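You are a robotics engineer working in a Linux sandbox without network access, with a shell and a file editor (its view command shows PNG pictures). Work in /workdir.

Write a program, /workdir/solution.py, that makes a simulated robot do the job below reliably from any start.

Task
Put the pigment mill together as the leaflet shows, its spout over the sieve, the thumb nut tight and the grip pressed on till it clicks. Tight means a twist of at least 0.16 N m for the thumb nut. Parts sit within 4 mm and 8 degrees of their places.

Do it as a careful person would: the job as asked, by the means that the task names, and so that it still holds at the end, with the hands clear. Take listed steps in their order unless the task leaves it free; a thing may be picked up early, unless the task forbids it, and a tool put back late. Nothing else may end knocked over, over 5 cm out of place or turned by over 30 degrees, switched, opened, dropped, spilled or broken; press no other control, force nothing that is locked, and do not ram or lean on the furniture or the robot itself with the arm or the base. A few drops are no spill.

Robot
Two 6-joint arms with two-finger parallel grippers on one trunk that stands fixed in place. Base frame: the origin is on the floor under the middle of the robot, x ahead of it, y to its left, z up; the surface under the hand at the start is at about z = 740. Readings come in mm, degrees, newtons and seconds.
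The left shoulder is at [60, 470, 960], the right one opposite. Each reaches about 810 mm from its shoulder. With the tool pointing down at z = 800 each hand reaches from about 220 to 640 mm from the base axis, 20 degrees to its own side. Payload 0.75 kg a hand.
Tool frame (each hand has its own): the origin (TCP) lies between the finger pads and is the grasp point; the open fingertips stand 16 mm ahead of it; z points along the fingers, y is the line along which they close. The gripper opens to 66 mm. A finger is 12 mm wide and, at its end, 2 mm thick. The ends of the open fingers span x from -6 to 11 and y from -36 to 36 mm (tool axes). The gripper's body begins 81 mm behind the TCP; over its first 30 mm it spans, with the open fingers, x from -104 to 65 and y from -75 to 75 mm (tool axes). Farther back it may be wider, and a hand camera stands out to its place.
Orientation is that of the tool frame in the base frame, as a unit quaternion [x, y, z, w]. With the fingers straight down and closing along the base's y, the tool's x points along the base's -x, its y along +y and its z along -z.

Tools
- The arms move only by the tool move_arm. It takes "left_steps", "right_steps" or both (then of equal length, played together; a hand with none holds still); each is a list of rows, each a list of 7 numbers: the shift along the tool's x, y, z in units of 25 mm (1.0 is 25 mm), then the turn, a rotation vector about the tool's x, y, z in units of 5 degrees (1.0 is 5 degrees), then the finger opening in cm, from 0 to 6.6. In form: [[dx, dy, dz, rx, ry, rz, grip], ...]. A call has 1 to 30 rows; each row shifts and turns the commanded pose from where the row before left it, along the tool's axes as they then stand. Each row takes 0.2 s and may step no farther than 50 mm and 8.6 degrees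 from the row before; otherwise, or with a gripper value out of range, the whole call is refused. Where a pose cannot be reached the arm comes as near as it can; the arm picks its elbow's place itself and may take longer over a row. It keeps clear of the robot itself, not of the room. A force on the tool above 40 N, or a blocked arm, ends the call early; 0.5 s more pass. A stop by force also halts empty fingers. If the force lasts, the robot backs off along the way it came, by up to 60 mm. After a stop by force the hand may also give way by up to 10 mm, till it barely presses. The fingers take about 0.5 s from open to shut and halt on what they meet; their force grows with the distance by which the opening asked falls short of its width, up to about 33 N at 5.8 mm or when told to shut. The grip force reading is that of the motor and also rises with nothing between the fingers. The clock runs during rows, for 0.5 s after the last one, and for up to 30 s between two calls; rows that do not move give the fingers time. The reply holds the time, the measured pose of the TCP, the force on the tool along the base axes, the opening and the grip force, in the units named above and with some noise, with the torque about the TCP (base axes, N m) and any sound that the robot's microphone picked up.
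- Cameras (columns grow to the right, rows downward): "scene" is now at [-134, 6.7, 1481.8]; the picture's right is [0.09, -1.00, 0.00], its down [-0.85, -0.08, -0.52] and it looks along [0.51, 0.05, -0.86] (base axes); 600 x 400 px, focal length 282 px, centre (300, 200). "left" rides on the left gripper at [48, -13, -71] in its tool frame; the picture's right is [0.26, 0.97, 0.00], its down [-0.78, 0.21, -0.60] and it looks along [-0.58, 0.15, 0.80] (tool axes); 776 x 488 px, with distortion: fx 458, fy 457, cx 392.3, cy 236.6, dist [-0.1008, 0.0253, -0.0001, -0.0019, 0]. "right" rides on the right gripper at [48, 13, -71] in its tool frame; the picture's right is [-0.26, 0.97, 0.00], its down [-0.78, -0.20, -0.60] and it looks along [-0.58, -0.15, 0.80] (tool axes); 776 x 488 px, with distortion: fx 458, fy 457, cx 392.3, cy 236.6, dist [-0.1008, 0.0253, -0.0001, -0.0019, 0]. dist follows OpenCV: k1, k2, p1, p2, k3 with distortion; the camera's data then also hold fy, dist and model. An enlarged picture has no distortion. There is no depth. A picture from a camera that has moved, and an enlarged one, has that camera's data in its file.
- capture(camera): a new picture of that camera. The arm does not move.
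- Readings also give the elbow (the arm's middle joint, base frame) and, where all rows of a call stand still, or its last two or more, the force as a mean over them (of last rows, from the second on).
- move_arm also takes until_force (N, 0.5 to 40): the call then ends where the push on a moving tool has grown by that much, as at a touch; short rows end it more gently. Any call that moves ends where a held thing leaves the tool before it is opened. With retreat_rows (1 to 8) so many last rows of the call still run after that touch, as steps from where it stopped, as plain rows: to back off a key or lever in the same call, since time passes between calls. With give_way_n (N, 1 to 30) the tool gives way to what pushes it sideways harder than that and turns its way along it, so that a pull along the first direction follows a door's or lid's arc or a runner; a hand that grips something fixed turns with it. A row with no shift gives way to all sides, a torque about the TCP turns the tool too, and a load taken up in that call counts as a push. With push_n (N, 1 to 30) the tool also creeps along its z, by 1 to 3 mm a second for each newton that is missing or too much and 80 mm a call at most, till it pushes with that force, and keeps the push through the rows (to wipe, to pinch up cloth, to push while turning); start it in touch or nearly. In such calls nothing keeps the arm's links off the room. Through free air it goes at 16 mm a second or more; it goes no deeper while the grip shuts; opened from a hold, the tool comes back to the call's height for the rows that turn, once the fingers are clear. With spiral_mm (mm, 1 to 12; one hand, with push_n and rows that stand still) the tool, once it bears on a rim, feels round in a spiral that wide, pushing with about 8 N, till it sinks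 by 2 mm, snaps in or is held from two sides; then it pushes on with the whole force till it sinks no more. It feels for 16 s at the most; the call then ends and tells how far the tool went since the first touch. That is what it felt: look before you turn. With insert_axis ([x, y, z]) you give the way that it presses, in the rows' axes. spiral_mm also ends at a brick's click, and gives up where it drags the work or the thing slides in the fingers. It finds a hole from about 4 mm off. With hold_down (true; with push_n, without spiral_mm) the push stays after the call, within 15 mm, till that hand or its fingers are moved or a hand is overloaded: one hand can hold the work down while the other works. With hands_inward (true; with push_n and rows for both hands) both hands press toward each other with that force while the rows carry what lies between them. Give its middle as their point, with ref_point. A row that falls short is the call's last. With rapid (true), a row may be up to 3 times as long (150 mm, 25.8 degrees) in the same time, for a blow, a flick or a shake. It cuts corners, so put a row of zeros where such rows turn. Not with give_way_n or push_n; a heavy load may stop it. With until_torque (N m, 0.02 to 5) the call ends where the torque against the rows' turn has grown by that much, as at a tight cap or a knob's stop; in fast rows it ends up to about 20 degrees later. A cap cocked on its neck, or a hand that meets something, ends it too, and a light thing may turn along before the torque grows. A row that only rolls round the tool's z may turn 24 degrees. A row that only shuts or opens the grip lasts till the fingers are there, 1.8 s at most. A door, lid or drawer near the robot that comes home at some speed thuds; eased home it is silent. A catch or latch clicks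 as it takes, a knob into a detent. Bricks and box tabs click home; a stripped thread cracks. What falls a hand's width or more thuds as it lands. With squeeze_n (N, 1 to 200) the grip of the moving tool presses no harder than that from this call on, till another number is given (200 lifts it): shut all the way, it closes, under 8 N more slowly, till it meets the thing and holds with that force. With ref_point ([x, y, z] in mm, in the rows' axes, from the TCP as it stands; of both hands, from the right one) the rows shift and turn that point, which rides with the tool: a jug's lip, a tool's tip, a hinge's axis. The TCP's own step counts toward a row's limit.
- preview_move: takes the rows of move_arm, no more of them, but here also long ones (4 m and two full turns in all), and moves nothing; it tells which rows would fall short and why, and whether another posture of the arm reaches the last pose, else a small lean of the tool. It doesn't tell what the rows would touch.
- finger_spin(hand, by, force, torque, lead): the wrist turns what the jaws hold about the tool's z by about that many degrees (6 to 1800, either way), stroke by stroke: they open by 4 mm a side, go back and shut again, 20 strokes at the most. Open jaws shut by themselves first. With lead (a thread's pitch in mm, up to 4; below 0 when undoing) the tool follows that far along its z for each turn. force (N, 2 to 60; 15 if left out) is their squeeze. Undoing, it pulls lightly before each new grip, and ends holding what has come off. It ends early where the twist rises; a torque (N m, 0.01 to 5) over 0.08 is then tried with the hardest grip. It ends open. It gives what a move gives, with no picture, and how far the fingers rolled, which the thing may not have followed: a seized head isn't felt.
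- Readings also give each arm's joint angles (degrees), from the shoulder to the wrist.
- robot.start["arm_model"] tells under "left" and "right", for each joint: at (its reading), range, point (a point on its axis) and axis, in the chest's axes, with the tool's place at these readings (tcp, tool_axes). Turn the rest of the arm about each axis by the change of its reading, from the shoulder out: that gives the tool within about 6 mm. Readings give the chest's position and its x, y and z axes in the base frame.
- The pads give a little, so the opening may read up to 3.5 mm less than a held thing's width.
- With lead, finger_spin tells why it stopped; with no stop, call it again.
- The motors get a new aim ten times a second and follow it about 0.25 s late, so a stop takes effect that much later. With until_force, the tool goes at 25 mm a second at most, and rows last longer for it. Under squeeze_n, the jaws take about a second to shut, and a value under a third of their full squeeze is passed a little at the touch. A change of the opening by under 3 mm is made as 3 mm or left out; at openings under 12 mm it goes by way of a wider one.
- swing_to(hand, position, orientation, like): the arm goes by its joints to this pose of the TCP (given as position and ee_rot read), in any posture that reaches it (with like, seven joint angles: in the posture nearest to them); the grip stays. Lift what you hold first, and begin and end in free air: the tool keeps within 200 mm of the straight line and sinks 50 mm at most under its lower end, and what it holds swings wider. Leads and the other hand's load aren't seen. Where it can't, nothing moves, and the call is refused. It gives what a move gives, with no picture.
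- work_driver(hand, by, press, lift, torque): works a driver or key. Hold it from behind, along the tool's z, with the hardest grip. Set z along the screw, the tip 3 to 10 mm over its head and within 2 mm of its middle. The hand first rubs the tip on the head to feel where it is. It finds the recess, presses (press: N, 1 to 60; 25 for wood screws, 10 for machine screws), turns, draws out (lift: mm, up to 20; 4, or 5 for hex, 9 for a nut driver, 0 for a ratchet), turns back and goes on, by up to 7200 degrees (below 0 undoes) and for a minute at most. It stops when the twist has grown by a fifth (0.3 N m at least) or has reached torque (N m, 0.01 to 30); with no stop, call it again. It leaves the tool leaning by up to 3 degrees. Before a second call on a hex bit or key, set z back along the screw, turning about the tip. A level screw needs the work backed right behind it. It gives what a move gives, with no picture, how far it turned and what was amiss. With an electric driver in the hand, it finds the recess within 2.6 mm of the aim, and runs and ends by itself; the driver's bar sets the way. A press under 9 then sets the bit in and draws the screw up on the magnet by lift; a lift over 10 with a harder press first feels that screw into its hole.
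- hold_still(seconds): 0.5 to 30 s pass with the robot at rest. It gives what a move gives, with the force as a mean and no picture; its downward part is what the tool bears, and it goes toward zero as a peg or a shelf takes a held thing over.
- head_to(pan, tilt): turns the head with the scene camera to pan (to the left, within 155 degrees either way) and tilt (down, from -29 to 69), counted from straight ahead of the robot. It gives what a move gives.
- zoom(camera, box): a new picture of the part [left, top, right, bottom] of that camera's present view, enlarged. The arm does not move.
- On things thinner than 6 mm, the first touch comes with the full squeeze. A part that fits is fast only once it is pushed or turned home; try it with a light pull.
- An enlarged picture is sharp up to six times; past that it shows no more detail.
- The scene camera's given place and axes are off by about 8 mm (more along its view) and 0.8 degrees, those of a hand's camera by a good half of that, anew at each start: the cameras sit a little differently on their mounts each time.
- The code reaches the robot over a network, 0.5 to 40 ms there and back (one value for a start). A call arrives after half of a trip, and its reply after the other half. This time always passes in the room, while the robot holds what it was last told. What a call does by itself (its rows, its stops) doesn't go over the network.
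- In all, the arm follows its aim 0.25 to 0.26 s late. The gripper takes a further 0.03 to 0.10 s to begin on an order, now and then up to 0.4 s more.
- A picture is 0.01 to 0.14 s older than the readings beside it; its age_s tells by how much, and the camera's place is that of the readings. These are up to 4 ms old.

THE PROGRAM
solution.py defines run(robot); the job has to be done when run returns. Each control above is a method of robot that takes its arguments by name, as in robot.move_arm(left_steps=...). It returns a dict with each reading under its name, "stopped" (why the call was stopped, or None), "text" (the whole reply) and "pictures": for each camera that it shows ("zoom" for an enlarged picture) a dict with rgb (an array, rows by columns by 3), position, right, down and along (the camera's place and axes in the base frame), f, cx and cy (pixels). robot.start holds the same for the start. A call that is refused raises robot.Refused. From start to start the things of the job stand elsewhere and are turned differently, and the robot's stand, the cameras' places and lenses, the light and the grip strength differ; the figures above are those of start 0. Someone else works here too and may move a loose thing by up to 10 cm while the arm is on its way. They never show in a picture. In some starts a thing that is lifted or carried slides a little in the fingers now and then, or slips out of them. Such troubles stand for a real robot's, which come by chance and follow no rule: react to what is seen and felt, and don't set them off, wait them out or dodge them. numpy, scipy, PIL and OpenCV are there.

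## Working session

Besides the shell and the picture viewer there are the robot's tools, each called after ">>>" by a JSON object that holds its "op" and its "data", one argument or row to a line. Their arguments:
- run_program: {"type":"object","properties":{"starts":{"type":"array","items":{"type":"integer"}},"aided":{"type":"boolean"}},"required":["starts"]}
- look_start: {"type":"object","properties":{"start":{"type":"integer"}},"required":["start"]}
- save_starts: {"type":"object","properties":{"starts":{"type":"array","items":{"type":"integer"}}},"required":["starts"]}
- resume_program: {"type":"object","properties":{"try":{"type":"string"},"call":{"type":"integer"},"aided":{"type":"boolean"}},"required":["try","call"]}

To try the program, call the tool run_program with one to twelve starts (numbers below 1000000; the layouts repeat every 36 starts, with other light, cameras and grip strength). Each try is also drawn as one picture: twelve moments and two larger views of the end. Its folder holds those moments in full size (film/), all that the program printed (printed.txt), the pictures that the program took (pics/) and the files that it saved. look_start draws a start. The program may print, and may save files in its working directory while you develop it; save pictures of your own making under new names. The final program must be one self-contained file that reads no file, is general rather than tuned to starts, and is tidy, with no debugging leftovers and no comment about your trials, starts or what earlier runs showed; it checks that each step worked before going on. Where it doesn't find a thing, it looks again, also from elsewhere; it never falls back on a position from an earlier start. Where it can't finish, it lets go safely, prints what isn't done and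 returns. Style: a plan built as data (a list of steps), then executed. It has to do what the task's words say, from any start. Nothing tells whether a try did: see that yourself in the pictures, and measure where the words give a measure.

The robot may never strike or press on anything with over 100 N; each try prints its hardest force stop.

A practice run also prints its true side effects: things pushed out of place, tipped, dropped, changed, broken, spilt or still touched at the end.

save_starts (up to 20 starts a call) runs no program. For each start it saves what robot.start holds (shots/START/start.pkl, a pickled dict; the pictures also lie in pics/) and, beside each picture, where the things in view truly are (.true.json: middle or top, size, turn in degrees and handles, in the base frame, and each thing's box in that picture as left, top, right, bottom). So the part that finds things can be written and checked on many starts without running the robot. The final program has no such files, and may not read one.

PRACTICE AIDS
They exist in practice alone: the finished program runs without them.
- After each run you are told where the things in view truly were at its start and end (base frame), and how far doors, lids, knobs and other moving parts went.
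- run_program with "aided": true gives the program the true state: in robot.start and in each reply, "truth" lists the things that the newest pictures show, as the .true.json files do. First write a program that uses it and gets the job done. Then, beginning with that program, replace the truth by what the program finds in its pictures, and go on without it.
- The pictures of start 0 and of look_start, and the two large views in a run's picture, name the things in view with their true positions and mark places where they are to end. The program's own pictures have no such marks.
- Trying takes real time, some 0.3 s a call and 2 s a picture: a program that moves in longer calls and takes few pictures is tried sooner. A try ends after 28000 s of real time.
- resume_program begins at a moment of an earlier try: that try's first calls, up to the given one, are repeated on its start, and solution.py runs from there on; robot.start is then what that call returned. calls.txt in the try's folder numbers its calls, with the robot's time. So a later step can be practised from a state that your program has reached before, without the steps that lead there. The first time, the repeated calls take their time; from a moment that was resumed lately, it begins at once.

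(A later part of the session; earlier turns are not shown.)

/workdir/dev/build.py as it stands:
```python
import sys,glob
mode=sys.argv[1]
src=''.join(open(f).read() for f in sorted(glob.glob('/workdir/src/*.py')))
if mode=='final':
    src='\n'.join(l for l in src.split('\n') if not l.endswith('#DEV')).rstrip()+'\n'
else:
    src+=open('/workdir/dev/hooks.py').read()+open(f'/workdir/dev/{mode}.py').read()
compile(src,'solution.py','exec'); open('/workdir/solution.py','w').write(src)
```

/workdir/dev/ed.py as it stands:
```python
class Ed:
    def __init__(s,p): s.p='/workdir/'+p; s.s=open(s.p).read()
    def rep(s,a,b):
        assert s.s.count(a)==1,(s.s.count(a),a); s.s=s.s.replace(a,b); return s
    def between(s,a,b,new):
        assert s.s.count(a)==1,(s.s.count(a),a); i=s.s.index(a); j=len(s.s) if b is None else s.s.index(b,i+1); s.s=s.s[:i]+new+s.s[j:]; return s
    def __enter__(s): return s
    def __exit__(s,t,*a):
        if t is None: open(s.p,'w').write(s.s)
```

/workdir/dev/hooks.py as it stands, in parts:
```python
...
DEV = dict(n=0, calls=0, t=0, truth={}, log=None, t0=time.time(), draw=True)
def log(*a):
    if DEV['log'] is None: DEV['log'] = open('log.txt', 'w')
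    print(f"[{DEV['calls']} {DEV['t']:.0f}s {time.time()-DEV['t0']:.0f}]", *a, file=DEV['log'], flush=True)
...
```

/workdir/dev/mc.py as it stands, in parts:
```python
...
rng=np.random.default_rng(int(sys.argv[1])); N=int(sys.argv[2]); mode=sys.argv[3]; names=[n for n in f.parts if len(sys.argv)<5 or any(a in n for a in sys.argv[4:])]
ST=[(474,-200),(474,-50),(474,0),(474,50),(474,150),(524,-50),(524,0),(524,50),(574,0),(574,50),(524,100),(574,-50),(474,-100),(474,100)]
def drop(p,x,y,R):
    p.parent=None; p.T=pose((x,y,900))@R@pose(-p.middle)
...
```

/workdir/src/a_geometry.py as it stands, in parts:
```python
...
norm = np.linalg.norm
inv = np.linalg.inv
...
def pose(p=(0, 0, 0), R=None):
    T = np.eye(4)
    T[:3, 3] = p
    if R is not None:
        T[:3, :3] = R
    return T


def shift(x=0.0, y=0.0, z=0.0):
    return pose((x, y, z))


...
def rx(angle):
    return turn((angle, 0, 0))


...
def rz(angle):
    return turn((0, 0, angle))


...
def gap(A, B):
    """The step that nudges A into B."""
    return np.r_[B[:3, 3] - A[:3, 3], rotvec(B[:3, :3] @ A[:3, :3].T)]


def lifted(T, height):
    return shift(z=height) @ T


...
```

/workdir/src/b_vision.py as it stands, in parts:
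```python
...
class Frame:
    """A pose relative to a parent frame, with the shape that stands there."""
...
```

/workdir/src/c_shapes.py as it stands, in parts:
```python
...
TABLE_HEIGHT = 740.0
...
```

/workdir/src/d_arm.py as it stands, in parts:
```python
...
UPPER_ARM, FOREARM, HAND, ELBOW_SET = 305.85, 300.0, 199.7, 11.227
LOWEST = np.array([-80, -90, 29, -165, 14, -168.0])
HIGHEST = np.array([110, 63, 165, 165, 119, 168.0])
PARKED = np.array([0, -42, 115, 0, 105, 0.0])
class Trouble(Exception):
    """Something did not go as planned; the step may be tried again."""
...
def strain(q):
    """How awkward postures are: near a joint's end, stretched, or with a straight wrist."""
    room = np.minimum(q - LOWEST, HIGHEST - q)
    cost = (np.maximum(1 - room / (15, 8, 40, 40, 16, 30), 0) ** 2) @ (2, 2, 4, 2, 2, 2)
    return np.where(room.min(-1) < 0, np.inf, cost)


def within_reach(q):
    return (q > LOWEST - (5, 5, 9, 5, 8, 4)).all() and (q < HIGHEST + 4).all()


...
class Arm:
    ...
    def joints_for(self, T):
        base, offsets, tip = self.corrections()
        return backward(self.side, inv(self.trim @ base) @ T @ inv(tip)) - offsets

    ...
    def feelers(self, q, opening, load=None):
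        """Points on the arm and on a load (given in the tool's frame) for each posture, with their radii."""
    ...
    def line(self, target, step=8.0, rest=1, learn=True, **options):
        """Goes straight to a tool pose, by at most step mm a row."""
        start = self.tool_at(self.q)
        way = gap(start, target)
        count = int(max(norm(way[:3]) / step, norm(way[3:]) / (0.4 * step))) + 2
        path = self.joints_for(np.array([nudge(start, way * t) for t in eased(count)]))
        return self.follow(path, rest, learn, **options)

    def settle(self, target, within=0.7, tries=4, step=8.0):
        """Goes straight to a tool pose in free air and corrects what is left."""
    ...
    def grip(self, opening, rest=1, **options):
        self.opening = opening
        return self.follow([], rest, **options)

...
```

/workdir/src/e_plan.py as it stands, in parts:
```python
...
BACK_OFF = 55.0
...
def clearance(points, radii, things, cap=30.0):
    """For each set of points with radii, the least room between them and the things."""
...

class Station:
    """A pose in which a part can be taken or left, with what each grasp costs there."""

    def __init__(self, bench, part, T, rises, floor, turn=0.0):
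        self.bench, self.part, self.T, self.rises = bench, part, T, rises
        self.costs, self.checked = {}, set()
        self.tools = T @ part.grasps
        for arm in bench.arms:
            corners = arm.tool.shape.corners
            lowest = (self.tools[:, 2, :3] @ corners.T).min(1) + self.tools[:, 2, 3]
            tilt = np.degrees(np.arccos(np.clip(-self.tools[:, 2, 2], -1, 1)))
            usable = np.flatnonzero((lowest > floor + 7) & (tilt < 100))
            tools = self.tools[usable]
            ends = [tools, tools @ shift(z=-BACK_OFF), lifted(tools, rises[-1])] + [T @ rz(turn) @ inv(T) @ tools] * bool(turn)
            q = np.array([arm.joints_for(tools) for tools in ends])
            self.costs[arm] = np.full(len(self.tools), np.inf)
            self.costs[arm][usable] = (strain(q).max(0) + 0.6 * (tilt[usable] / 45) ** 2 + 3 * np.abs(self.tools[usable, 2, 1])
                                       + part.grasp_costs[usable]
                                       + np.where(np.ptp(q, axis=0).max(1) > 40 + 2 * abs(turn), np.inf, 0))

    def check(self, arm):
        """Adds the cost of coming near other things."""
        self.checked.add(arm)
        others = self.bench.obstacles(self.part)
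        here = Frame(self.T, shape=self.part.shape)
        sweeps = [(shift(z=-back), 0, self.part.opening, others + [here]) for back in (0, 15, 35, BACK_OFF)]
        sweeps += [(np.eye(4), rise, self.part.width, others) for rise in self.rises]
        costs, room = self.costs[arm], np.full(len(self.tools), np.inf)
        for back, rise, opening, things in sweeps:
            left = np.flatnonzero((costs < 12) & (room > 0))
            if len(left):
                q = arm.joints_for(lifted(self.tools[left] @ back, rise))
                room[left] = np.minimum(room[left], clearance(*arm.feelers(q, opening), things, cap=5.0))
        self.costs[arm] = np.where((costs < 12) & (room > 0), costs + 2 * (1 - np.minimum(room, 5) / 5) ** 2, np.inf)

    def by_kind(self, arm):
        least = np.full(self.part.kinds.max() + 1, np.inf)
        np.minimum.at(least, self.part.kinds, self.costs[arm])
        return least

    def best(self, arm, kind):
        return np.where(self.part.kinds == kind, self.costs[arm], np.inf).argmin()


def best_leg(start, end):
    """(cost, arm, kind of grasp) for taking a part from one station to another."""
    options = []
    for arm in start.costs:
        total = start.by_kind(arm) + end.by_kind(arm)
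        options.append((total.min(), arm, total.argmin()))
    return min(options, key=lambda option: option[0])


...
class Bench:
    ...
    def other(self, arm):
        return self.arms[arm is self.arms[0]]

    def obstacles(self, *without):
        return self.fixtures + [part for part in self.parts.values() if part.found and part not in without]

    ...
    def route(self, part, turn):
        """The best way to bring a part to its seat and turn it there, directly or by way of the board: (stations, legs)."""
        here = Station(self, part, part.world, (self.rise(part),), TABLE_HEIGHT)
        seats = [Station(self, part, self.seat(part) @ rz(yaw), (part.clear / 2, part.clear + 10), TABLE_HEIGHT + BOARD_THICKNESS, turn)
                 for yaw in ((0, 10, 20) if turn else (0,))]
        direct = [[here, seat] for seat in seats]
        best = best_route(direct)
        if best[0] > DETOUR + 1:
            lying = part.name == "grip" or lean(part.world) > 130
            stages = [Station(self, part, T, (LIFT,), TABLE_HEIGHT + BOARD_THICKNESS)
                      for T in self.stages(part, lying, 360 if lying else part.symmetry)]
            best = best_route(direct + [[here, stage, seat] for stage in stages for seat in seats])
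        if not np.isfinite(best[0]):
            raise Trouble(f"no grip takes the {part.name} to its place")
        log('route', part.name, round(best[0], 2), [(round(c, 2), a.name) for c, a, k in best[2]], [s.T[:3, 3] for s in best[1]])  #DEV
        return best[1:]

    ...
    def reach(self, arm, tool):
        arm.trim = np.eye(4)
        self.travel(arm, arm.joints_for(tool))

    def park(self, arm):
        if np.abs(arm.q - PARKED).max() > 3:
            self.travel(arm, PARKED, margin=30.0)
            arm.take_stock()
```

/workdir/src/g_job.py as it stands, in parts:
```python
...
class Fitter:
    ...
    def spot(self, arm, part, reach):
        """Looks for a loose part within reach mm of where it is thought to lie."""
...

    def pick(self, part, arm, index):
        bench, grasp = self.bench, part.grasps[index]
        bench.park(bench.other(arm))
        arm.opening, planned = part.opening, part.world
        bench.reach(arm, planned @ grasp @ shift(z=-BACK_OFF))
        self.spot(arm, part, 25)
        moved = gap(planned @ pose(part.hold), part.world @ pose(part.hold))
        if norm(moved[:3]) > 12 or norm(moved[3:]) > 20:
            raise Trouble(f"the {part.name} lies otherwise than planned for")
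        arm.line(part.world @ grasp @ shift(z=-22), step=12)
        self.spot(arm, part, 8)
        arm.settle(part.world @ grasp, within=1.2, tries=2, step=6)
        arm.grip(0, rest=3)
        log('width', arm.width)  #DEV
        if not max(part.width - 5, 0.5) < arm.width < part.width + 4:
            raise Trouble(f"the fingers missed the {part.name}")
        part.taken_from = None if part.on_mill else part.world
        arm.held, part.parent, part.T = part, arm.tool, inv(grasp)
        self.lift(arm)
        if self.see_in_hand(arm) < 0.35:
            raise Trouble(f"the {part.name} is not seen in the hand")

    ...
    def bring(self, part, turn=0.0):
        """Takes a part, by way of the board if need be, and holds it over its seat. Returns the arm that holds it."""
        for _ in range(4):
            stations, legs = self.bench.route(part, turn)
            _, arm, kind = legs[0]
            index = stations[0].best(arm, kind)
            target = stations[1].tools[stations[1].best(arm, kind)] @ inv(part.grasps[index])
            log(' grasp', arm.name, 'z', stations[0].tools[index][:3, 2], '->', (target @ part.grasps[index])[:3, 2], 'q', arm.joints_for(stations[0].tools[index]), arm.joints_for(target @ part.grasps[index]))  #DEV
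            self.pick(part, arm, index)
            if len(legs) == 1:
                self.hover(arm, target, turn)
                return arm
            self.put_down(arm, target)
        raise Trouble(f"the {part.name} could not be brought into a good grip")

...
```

```bash
cd /workdir && pkill -f dev/mc.py; python3 - <<'E'
import sys; sys.path.insert(0,'dev')
from ed import Ed
with Ed('src/d_arm.py') as e:
    e.rep("LOWEST = np.array([-80, -90, 29, -165, 14, -168.0])\nHIGHEST = np.array([110, 63, 165, 165, 119, 168.0])","LOWEST = np.array([-80, -90, 26, -165, 14, -168.0])\nHIGHEST = np.array([110, 66.5, 165, 165, 119, 168.0])")
    e.rep("(15, 8, 40, 40, 16, 30), 0) ** 2) @ (2, 2, 4, 2, 2, 2)","(15, 11.5, 43, 40, 16, 30), 0) ** 2) @ (2, 4, 4.7, 2, 2, 2)")
    e.rep("(q > LOWEST - (5, 5, 9, 5, 8, 4)).all() and (q < HIGHEST + 4).all()","(q > LOWEST - (5, 5, 7, 5, 8, 4)).all() and (q < HIGHEST + 3.5).all()")
with Ed('src/e_plan.py') as e:
    e.between("class Station:","def best_leg(",'''class Station:
    """A pose in which a part can be taken or left, with what each grasp costs there.

    A part that is taken with skewed fingers rights itself between them."""

    def __init__(self, bench, part, T, rises, floor, turn=0.0, skews=(0,)):
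        self.bench, self.part, self.T, self.rises = bench, part, T, rises
        self.costs, self.by_kind, self.checked = {}, {}, set()
        pads = shift(z=part.pad)
        self.tools = np.vstack([T @ part.grasps @ pads @ rx(skew) @ inv(pads) for skew in skews])
        self.kinds = np.tile(part.kinds, len(skews))
        handicaps = np.concatenate([part.grasp_costs + 0.3 * abs(skew) for skew in skews]) + 3 * np.abs(self.tools[:, 2, 1])
        tilts = np.degrees(np.arccos(np.clip(-self.tools[:, 2, 2], -1, 1)))
        for arm in bench.arms:
            lowest = (self.tools[:, 2, :3] @ arm.tool.shape.corners.T).min(1) + self.tools[:, 2, 3]
            usable = np.flatnonzero((lowest > floor + 7) & (tilts < 100))
            usable = usable[np.isfinite(strain(arm.joints_for(self.tools[usable])))]
            tools = self.tools[usable]
            ends = [tools, tools @ shift(z=-BACK_OFF), lifted(tools, rises[-1])] + [T @ rz(turn) @ inv(T) @ tools] * bool(turn)
            q = np.array([arm.joints_for(tools) for tools in ends])
            costs = np.full(len(self.tools), np.inf)
            costs[usable] = strain(q).max(0) + np.where(np.ptp(q, axis=0).max(1) > 40 + 2 * abs(turn), np.inf, 0)
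            self.set_costs(arm, costs + handicaps + 0.6 * (tilts / 45) ** 2)

    def set_costs(self, arm, costs):
        self.costs[arm], self.by_kind[arm] = costs, np.full(self.kinds.max() + 1, np.inf)
        np.minimum.at(self.by_kind[arm], self.kinds, costs)

    def check(self, arm):
        """Adds the cost of coming near other things."""
        self.checked.add(arm)
        others = self.bench.obstacles(self.part)
        here = Frame(self.T, shape=self.part.shape)
        sweeps = [(shift(z=-back), 0, self.part.opening, others + [here]) for back in (0, 15, 35, BACK_OFF)]
        sweeps += [(np.eye(4), rise, self.part.width, others) for rise in self.rises]
        costs, room = self.costs[arm], np.full(len(self.tools), np.inf)
        for back, rise, opening, things in sweeps:
            left = np.flatnonzero((costs < 12) & (room > 0))
            for some in np.array_split(left, len(left) // 200 + 1) if len(left) else ():
                q = arm.joints_for(lifted(self.tools[some] @ back, rise))
                room[some] = np.minimum(room[some], clearance(*arm.feelers(q, opening), things, cap=5.0))
        self.set_costs(arm, np.where((costs < 12) & (room > 0), costs + 2 * (1 - np.minimum(room, 5) / 5) ** 2, np.inf))

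    def best(self, arm, kind):
        """The tool's pose for the best grasp of a kind, and that grasp in the part's frame."""
        i = np.where(self.kinds == kind, self.costs[arm], np.inf).argmin()
        return self.tools[i], self.part.grasps[i % len(self.part.grasps)]


''')
    e.rep("total = start.by_kind(arm) + end.by_kind(arm)","total = start.by_kind[arm] + end.by_kind[arm]")
    e.rep("(self.rise(part),), TABLE_HEIGHT)","(self.rise(part),), TABLE_HEIGHT, skews=(0, -7, 7))")
with Ed('src/g_job.py') as e:
    e.between("    def pick(self, part, arm, index):","        arm.grip(0, rest=3)",'''    def pick(self, part, arm, tool, grasp):
        bench, planned, approach = self.bench, part.world, inv(part.world) @ tool
        bench.park(bench.other(arm))
        arm.opening = part.opening
        bench.reach(arm, tool @ shift(z=-BACK_OFF))
        self.spot(arm, part, 25)
        moved = gap(planned @ pose(part.hold), part.world @ pose(part.hold))
        if norm(moved[:3]) > 12 or norm(moved[3:]) > 20:
            raise Trouble(f"the {part.name} lies otherwise than planned for")
        arm.line(part.world @ approach @ shift(z=-22), step=12)
        self.spot(arm, part, 8)
        arm.settle(part.world @ approach, within=1.2, tries=2, step=6)
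''')
    e.between("            index = stations[0].best(arm, kind)","            if len(legs) == 1:",'''            tool, grasp = stations[0].best(arm, kind)
            target = stations[1].best(arm, kind)[0] @ inv(grasp)
            log(' grasp', arm.name, 'z', tool[:3, 2], '->', (target @ grasp)[:3, 2], 'q', arm.joints_for(tool), arm.joints_for(target @ grasp), 'skew', norm(gap(tool, part.world @ grasp)[3:]).round())  #DEV
            self.pick(part, arm, tool, grasp)
''')
with Ed('dev/mc.py') as e:
    e.rep("(474,-100),(474,100)]","(474,-100),(474,100)]\nif mode=='far': ST=[(574,y) for y in range(-200,151,50)]; mode='up'")
E
python3 dev/build.py e1; (timeout 280 python3 dev/mc.py 0 12 up pan bed grip > /tmp/a.txt 2>&1 &) ; timeout 280 python3 dev/mc.py 0 25 far crank;  timeout 200 python3 dev/mc.py 0 25 up crank; sleep 100; cat /tmp/a.txt
```

```text
  fail crank (574, 50) [ 639. -220.  780.] [0. 0. 1.] here [np.float64(inf), np.float64(inf)]
  fail crank (574, 150) [ 639. -120.  780.] [0. 0. 1.] here [np.float64(inf), np.float64(inf)]
  fail crank (574, 50) [ 639. -220.  780.] [0. 0. 1.] here [np.float64(inf), np.float64(inf)]
  fail crank (574, 50) [ 639. -220.  780.] [0. 0. 1.] here [np.float64(inf), np.float64(inf)]
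  fail crank (574, -50) [ 639. -320.  780.] [0. 0. 1.] here [np.float64(inf), np.float64(3.6)]
  fail crank (574, 50) [ 639. -220.  780.] [0. 0. 1.] here [np.float64(inf), np.float64(inf)]
  fail crank (574, -50) [ 639. -320.  780.] [0. 0. 1.] here [np.float64(inf), np.float64(3.6)]
  fail crank (574, 50) [ 639. -220.  780.] [0. 0. 1.] here [np.float64(inf), np.float64(inf)]
  fail crank (574, 0) [ 639. -270.  780.] [0. 0. 1.] here [np.float64(inf), np.float64(5.3)]
  fail crank (574, -50) [ 639. -320.  780.] [0. 0. 1.] here [np.float64(inf), np.float64(3.6)]
  fail crank (574, -50) [ 639. -320.  780.] [0. 0. 1.] here [np.float64(inf), np.float64(3.6)]
  fail crank (574, 0) [ 639. -270.  780.] [0. 0. 1.] here [np.float64(inf), np.float64(5.3)]
  fail crank (574, 0) [ 639. -270.  780.] [0. 0. 1.] here [np.float64(inf), np.float64(5.3)]
  fail crank (574, 0) [ 639. -270.  780.] [0. 0. 1.] here [np.float64(inf), np.float64(5.3)]
  fail crank (574, 50) [ 639. -220.  780.] [0. 0. 1.] here [np.float64(inf), np.float64(inf)]
  fail crank (574, 150) [ 639. -120.  780.] [0. 0. 1.] here [np.float64(inf), np.float64(inf)]
crank bad 16 of 25 2legs 4 cost [ 7.3 12.8 12.8] t 0.5
  fail crank (574, -50) [ 639. -320.  780.] [0. 0. 1.] here [np.float64(inf), np.float64(3.6)]
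  fail crank (574, 0) [ 639. -270.  780.] [0. 0. 1.] here [np.float64(inf), np.float64(5.3)]
  fail crank (574, 50) [ 639. -220.  780.] [0. 0. 1.] here [np.float64(inf), np.float64(inf)]
  fail crank (574, 0) [ 639. -270.  780.] [0. 0. 1.] here [np.float64(inf), np.float64(5.3)]
  fail crank (574, -50) [ 639. -320.  780.] [0. 0. 1.] here [np.float64(inf), np.float64(3.6)]
  fail crank (574, 0) [ 639. -270.  780.] [0. 0. 1.] here [np.float64(inf), np.float64(5.3)]
  fail crank (574, 0) [ 639. -270.  780.] [0. 0. 1.] here [np.float64(inf), np.float64(5.3)]
  fail crank (574, 0) [ 639. -270.  780.] [0. 0. 1.] here [np.float64(inf), np.float64(5.3)]
crank bad 8 of 25 2legs 9 cost [2.3 3.8 8.6] t 0.6
```

```bash
cd /workdir && ls && wc -l src/*.py dev/*.py && cat /tmp/a.txt | tail -30; ps aux | grep python | head
```

```text
data
dev
leaf.png
m.png
m2.png
m_scene.png
pics
runs
shots
solution.py
src
start0
   255 src/a_geometry.py
   236 src/b_vision.py
   242 src/c_shapes.py
   291 src/d_arm.py
   318 src/e_plan.py
   259 src/f_find.py
   571 src/g_job.py
    58 dev/base.py
     8 dev/build.py
     8 dev/col.py
    12 dev/crop.py
    19 dev/det.py
    81 dev/ds.py
    26 dev/dyn.py
     6 dev/dyn2.py
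     2 dev/e1.py
    21 dev/e2.py
     9 dev/ed.py
    78 dev/hooks.py
   123 dev/lib.py
    11 dev/m.py
    34 dev/mc.py
    14 dev/mont.py
     8 dev/off.py
    34 dev/pan_bundle.py
    77 dev/parts_bundle.py
    51 dev/pb.py
    34 dev/pb2.py
    22 dev/r.py
    48 dev/replay.py
    10 dev/show.py
    33 dev/stand_bundle.py
     8 dev/sv.py
    15 dev/t.py
  3022 total
pan bad 0 of 12 2legs 4 cost [4.3 6.7 7.1] t 12.5
bed stone bad 0 of 12 2legs 0 cost [2.6 3.8 4.8] t 4.0
agent     5908  0.0  0.0   7696  3292 ?        S    22:38   0:00 timeout 280 python3 dev/mc.py 0 12 up pan bed grip
agent     5943  0.0  0.0   4320  2656 ?        S    22:41   0:00 grep python
```

```bash
cd /workdir && cat src/e_plan.py
```

```text
# ----------------------------------------------------------------------------
# Planning: grasps, places to look from and ways that touch nothing
# ----------------------------------------------------------------------------

BACK_OFF = 55.0
LIFT = 35.0
DETOUR = 4.0


def clearance(points, radii, things, cap=30.0):
    """For each set of points with radii, the least room between them and the things."""
    least = np.full(len(points), cap)
    low, high = (points - radii[:, None]).min(1) - cap, (points + radii[:, None]).max(1) + cap
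    for thing in things:
        corners = apply(thing.world, thing.shape.corners)
        first, last = corners.min(0), corners.max(0)
        sets = np.flatnonzero(((low < last) & (high > first)).all(1))
        outside = np.maximum(first - points[sets], points[sets] - last).max(2) - radii
        rows, columns = np.nonzero(outside < least[sets, None])
        if len(rows):
            room = thing.shape.clearance(apply(inv(thing.world), points[sets[rows], columns])) - radii[columns]
            np.minimum.at(least, sets[rows], room)
    return least


class Station:
    """A pose in which a part can be taken or left, with what each grasp costs there.

    A part that is taken with skewed fingers rights itself between them."""

    def __init__(self, bench, part, T, rises, floor, turn=0.0, skews=(0,)):
        self.bench, self.part, self.T, self.rises = bench, part, T, rises
        self.costs, self.by_kind, self.checked = {}, {}, set()
        pads = shift(z=part.pad)
        self.tools = np.vstack([T @ part.grasps @ pads @ rx(skew) @ inv(pads) for skew in skews])
        self.kinds = np.tile(part.kinds, len(skews))
        handicaps = np.concatenate([part.grasp_costs + 0.3 * abs(skew) for skew in skews]) + 3 * np.abs(self.tools[:, 2, 1])
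        tilts = np.degrees(np.arccos(np.clip(-self.tools[:, 2, 2], -1, 1)))
        for arm in bench.arms:
            lowest = (self.tools[:, 2, :3] @ arm.tool.shape.corners.T).min(1) + self.tools[:, 2, 3]
            usable = np.flatnonzero((lowest > floor + 7) & (tilts < 100))
            usable = usable[np.isfinite(strain(arm.joints_for(self.tools[usable])))]
            tools = self.tools[usable]
            ends = [tools, tools @ shift(z=-BACK_OFF), lifted(tools, rises[-1])] + [T @ rz(turn) @ inv(T) @ tools] * bool(turn)
            q = np.array([arm.joints_for(tools) for tools in ends])
            costs = np.full(len(self.tools), np.inf)
            costs[usable] = strain(q).max(0) + np.where(np.ptp(q, axis=0).max(1) > 40 + 2 * abs(turn), np.inf, 0)
            self.set_costs(arm, costs + handicaps + 0.6 * (tilts / 45) ** 2)

    def set_costs(self, arm, costs):
        self.costs[arm], self.by_kind[arm] = costs, np.full(self.kinds.max() + 1, np.inf)
        np.minimum.at(self.by_kind[arm], self.kinds, costs)

    def check(self, arm):
        """Adds the cost of coming near other things."""
        self.checked.add(arm)
        others = self.bench.obstacles(self.part)
        here = Frame(self.T, shape=self.part.shape)
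        sweeps = [(shift(z=-back), 0, self.part.opening, others + [here]) for back in (0, 15, 35, BACK_OFF)]
        sweeps += [(np.eye(4), rise, self.part.width, others) for rise in self.rises]
        costs, room = self.costs[arm], np.full(len(self.tools), np.inf)
        for back, rise, opening, things in sweeps:
            left = np.flatnonzero((costs < 12) & (room > 0))
            for some in np.array_split(left, len(left) // 200 + 1) if len(left) else ():
                q = arm.joints_for(lifted(self.tools[some] @ back, rise))
                room[some] = np.minimum(room[some], clearance(*arm.feelers(q, opening), things, cap=5.0))
        self.set_costs(arm, np.where((costs < 12) & (room > 0), costs + 2 * (1 - np.minimum(room, 5) / 5) ** 2, np.inf))

    def best(self, arm, kind):
        """The tool's pose for the best grasp of a kind, and that grasp in the part's frame."""
        i = np.where(self.kinds == kind, self.costs[arm], np.inf).argmin()
        return self.tools[i], self.part.grasps[i % len(self.part.grasps)]


def best_leg(start, end):
    """(cost, arm, kind of grasp) for taking a part from one station to another."""
    options = []
    for arm in start.costs:
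        total = start.by_kind[arm] + end.by_kind[arm]
        options.append((total.min(), arm, total.argmin()))
    return min(options, key=lambda option: option[0])


def best_route(routes):
    """The cheapest of these lists of stations, as (cost, stations, legs)."""
    while True:
        legs = [[best_leg(a, b) for a, b in zip(route, route[1:])] for route in routes]
        costs = [sum(leg[0] for leg in own) + DETOUR * (len(own) - 1) for own in legs]
        i = int(np.argmin(costs))
        unchecked = [(station, leg[1]) for j, leg in enumerate(legs[i]) for station in routes[i][j:j + 2]
                     if leg[1] not in station.checked]
        if not unchecked or not np.isfinite(costs[i]):
            return costs[i], routes[i], legs[i]
        station, arm = unchecked[0]
        station.check(arm)
        routes = [route for route, cost in zip(routes, costs) if np.isfinite(cost)]


class Bench:
    """What is known of the work place."""

    def __init__(self, link):
        self.link, self.arms, self.parts = link, link.arms, mill_parts()
        self.stand = Frame(np.eye(4), shape=stand_shape())
        self.board = Frame(np.eye(4), shape=board_shape())
        self.brackets = Frame(np.eye(4), self.board, bracket_shape())
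        table = Shape().solid(box(150, 1100, -1200, 1200, 600, TABLE_HEIGHT))
        self.deck = Frame(np.eye(4), shape=Shape().solid(box(-400, 200, -580, 580, 600, 835)))
        self.fixtures = [Frame(np.eye(4), shape=table), self.deck]
        self.random = np.random.default_rng(0)

    def other(self, arm):
        return self.arms[arm is self.arms[0]]

    def obstacles(self, *without):
        return self.fixtures + [part for part in self.parts.values() if part.found and part not in without]

    def solids(self):
        """All that can hide something from a camera."""
        parts = [part for part in self.parts.values() if part.found]
        return [self.stand, self.board, *parts, *self.arms[0].bodies(), *self.arms[1].bodies()]

    def seat(self, part):
        """Where the part is to end, going by the part that locates it."""
        base = self.parts.get(part.base)
        if base is not None and base.seated:
            return base.world @ inv(base.seat) @ part.seat
        return self.stand.world @ part.seat

    def height(self, part):
        return (inv(self.seat(part)) @ part.world)[2, 3]

    def offset(self, part):
        """How far a part is off its seat: (mm, degrees)."""
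        miss = gap(part.world, part.nearest(self.seat(part)))
        return norm(miss[:3]), norm(miss[3:])

    def over_seat(self, part):
        return norm((self.seat(part)[:3, 3] - part.centre)[:2]) < 20 and self.height(part) > -10

    def rise(self, part):
        """How far a part has to be lifted to be free."""
        return max(part.clear + 12 - self.height(part), 5) if self.over_seat(part) else LIFT

    def set_seated(self, part):
        """Takes the part to be on its seat, turned as it was last seen."""
        seat = self.stand.world @ part.seat
        yaw = wrap(twist(inv(seat) @ part.world), part.symmetry) if part.symmetry else 0
        part.T = inv(self.stand.world) @ self.seat(part) if part.name == "grip" else part.seat @ rz(yaw)
        part.parent, part.seated = self.stand, True

    def set_loose(self, part):
        part.T, part.parent, part.seated = part.world, None, False

    def stages(self, part, lying, every, count=10):
        """Free poses on the board, with the part upright or on its side, at every 30 degrees of this much turn."""
        posture = ry(90) @ pose(-part.middle) if lying else np.eye(4)
        posture = lifted(posture, -apply(posture, part.shape.corners)[:, 2].min())
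        radius = max(part.girth, part.height / 2)
        low, high = BOARD.min(0) + radius + 15, BOARD.max(0) - radius - 15
        grid = np.stack(np.meshgrid(np.arange(low[0], high[0], 20), np.linspace(low[1], high[1], 10)), -1).reshape(-1, 2)
        spots = apply(self.board.world, at_height(grid, 0))
        things = [thing for thing in self.obstacles(part)[2:] if thing is not self.board]
        room = clearance(spots[:, None] + 4 * UP, np.array([radius]), things, cap=70.0)
        chosen = []
        for i in np.argsort(norm(spots - self.stand.world[:3, 3], axis=1) / 25 - room):
            if room[i] > 12 and all(norm(spots[i] - other) > 75 for other in chosen):
                chosen.append(spots[i])
        poses = np.array([pose(spot) @ rz(yaw) @ posture for spot in chosen[:count] for yaw in range(0, max(every, 1), 30)]).reshape(-1, 4, 4)
        points = part.shape.skin @ np.swapaxes(poses[:, :3, :3], 1, 2) + poses[:, None, :3, 3]
        return poses[clearance(points, np.zeros(points.shape[1]), things, cap=12.0) > 10]

    def easiest(self, arm, tools, costs, opening, things):
        """The cost and index of the best of these tool poses that can be reached from above."""
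        ends = [arm.joints_for(lifted(tools, rise)) for rise in (0, LIFT)]
        costs = costs + np.maximum(*map(strain, ends))
        for i in np.argsort(costs)[:np.isfinite(costs).sum()]:
            if clearance(*arm.feelers(ends[0][i], opening), things, cap=2.0)[0] > 0:
                return costs[i], i
        return np.inf, 0

    def resting_place(self, arm):
        """Where an arm can put down what it holds."""
        part = arm.held
        upright, lying = (self.stages(part, lying, 360) for lying in (False, True))
        options = [(T, 1 if part.name == "grip" else 0) for T in upright]
        options += [(T @ rz(twist(inv(T) @ part.world) + roll), 0 if part.name == "grip" else 20) for T in lying for roll in (-45, 0, 45)]
        if part.taken_from is not None:
            options.append((part.taken_from, 2))
        places, costs = np.array([T for T, _ in options]).reshape(-1, 4, 4), np.array([cost for _, cost in options])
        costs = costs + norm(places[:, :3, 3] - part.centre, axis=1) / 100
        cost, i = self.easiest(arm, places @ inv(part.T), costs, part.opening, self.obstacles(part))
        if not np.isfinite(cost):
            raise Trouble(f"no place to put the {part.name} down")
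        return places[i]

    def best_press(self, part):
        """The arm, and its pose in the part's frame, for pressing on the part's top with shut fingers."""
        turns = list(itertools.product(range(0, 360, 15), range(-50, 51, 10)))
        touches = np.array([shift(z=part.height) @ tool_turn(azimuth, tilt) @ shift(-2 - 5 * np.sign(tilt), 0, -16) for azimuth, tilt in turns])
        costs = (np.array(turns)[:, 1] / 25) ** 2
        cost, i, arm = min(((*self.easiest(arm, part.world @ touches, costs, 0, self.obstacles(part)), arm) for arm in self.arms),
                           key=lambda option: option[0])
        if not np.isfinite(cost):
            raise Trouble(f"no hand can press on the {part.name}")
        return arm, touches[i]

    def route(self, part, turn):
        """The best way to bring a part to its seat and turn it there, directly or by way of the board: (stations, legs)."""
        here = Station(self, part, part.world, (self.rise(part),), TABLE_HEIGHT, skews=(0, -7, 7))
        seats = [Station(self, part, self.seat(part) @ rz(yaw), (part.clear / 2, part.clear + 10), TABLE_HEIGHT + BOARD_THICKNESS, turn)
                 for yaw in ((0, 10, 20) if turn else (0,))]
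        direct = [[here, seat] for seat in seats]
        best = best_route(direct)
        if best[0] > DETOUR + 1:
            lying = part.name == "grip" or lean(part.world) > 130
            stages = [Station(self, part, T, (LIFT,), TABLE_HEIGHT + BOARD_THICKNESS)
                      for T in self.stages(part, lying, 360 if lying else part.symmetry)]
            best = best_route(direct + [[here, stage, seat] for stage in stages for seat in seats])
        if not np.isfinite(best[0]):
            raise Trouble(f"no grip takes the {part.name} to its place")
        log('route', part.name, round(best[0], 2), [(round(c, 2), a.name) for c, a, k in best[2]], [s.T[:3, 3] for s in best[1]])  #DEV
        return best[1:]

    def turnable(self, arm, part, tools):
        """Which of a row of tool poses, a few degrees apart round the part, the arm can pass through."""
        q = arm.joints_for(tools)
        good = (strain(q) < 2.6) & (np.abs(np.diff(q, axis=0, prepend=q[:1])).max(1) < 14)
        if good.any():
            good[good] = clearance(*arm.feelers(q[good], part.opening), self.obstacles(part), cap=3.0) > 2
        return good

    def best_stroke(self, part, handy):
        """The arm, the grasp to begin with and the angle of the longest clockwise stroke for a part on the spindle."""
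        strokes, foot = [], lifted(self.seat(part), THREAD_START / 2)
        for arm, tilt in itertools.product(self.arms, np.arange(-45, 61, 3.75)):
            grasps = np.array([grasp_at(part.hold, azimuth, tilt, part.pad) for azimuth in range(720, 0, -5)])
            ends = np.flatnonzero(np.diff(np.r_[0, self.turnable(arm, part, foot @ grasps), 0])).reshape(-1, 2)
            strokes += [(arm, grasps[first], 5.0 * (last - 1 - first)) for first, last in ends]
        arm, grasp, angle = max(strokes, key=lambda s: s[2] * (1.15 if s[0] is handy else 1), default=(None, None, 0))
        if angle < 25:
            raise Trouble(f"no hand can turn the {part.name}")
        return arm, grasp, min(angle, 210.0)

    def viewpoints(self, arm, target, distances, tilts, margin, extra=()):
        """Postures that show the target just beyond the fingers: joint angles and lines of sight."""
        eye, sight = arm.camera.T[:3, 3], unit((-0.44, -0.11 * arm.side, 0.89))
        tools = np.array([pose(target) @ tool_turn(azimuth, tilt) @ pose(-eye - sight * distance)
                          for azimuth in range(0, 360, 15) for tilt in tilts for distance in distances])
        q = arm.joints_for(tools)
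        keep = strain(q) < 2
        if keep.any():
            keep[keep] = clearance(*arm.feelers(q[keep], WIDE_OPEN), self.obstacles() + list(extra), cap=margin + 1.0) > margin
        return q[keep], tools[keep, :3, :3] @ sight

    def way(self, arm, goal, margin):
        """Joint postures that lead the arm, with what it holds, to the goal."""
        things = self.obstacles(arm.held) + self.other(arm).bodies()
        load = None if arm.held is None else apply(arm.held.T, arm.held.shape.corners)
        opening = max(arm.width, arm.opening)
        ends = np.array([arm.q, goal])
        tips = arm.tool_at(ends)[:, :3, 3]

        def room(q):
            return clearance(*arm.feelers(q, opening, load), things, cap=margin + 1.0)

        slack = room(ends) - 1

        def free(q):
            away = norm(arm.tool_at(q)[:, None, :3, 3] - tips, axis=2)
            return room(q) >= np.minimum((slack + 0.15 * away).min(1), margin)

        def open_between(a, b):
            return free(np.linspace(a, b, int(np.abs(a - b) @ (9, 8, 7, 4, 4, 2) / 22) + 3)).all()

        if open_between(*ends):
            return [goal]
        raised = np.array([arm.joints_for(lifted(arm.tool_at(q), rise)) for q in ends for rise in (30, 70, 130, 200)])
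        blends = ends[0] + self.random.uniform(-0.1, 1.1, (70, 1)) * (ends[1] - ends[0])
        scatter = self.random.normal((0, -10, -5, 0, 0, 0), (12, 10, 12, 12, 14, 15), (70, 6))
        nodes = np.clip(np.vstack([raised, blends + scatter, PARKED]), LOWEST, HIGHEST)
        nodes = np.vstack([ends, nodes[free(nodes)]])
        places = arm.tool_at(nodes)[:, :3, 3]
        lengths = norm(places[:, None] - places, axis=2) + 1.5 * norm(nodes[:, None] - nodes, axis=2) + 60
        known = set()
        for _ in range(250):
            before = dijkstra(lengths, indices=1, return_predecessors=True)[1]
            if before[0] < 0:
                break
            chain = [0]
            while chain[-1] != 1:
                chain.append(before[chain[-1]])
            for a, b in zip(chain, chain[1:]):
                if (a, b) not in known and not open_between(nodes[a], nodes[b]):
                    lengths[a, b] = lengths[b, a] = 0
                    break
                known.add((a, b))
            else:
                return list(nodes[chain[1:]])
        raise Trouble(f"no free way for the {arm.name} arm")

    def travel(self, arm, goal, margin=18.0):
        arm.trim = np.eye(4)
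        if not within_reach(goal):
            raise Trouble(f"the {arm.name} arm cannot reach that")
        if np.abs(goal - arm.q).max() > 1.5:
            arm.run(self.way(arm, goal, margin), pace=1.0 if arm.held is None else 0.7)

    def reach(self, arm, tool):
        arm.trim = np.eye(4)
        self.travel(arm, arm.joints_for(tool))

    def park(self, arm):
        if np.abs(arm.q - PARKED).max() > 3:
            self.travel(arm, PARKED, margin=30.0)
            arm.take_stock()
```

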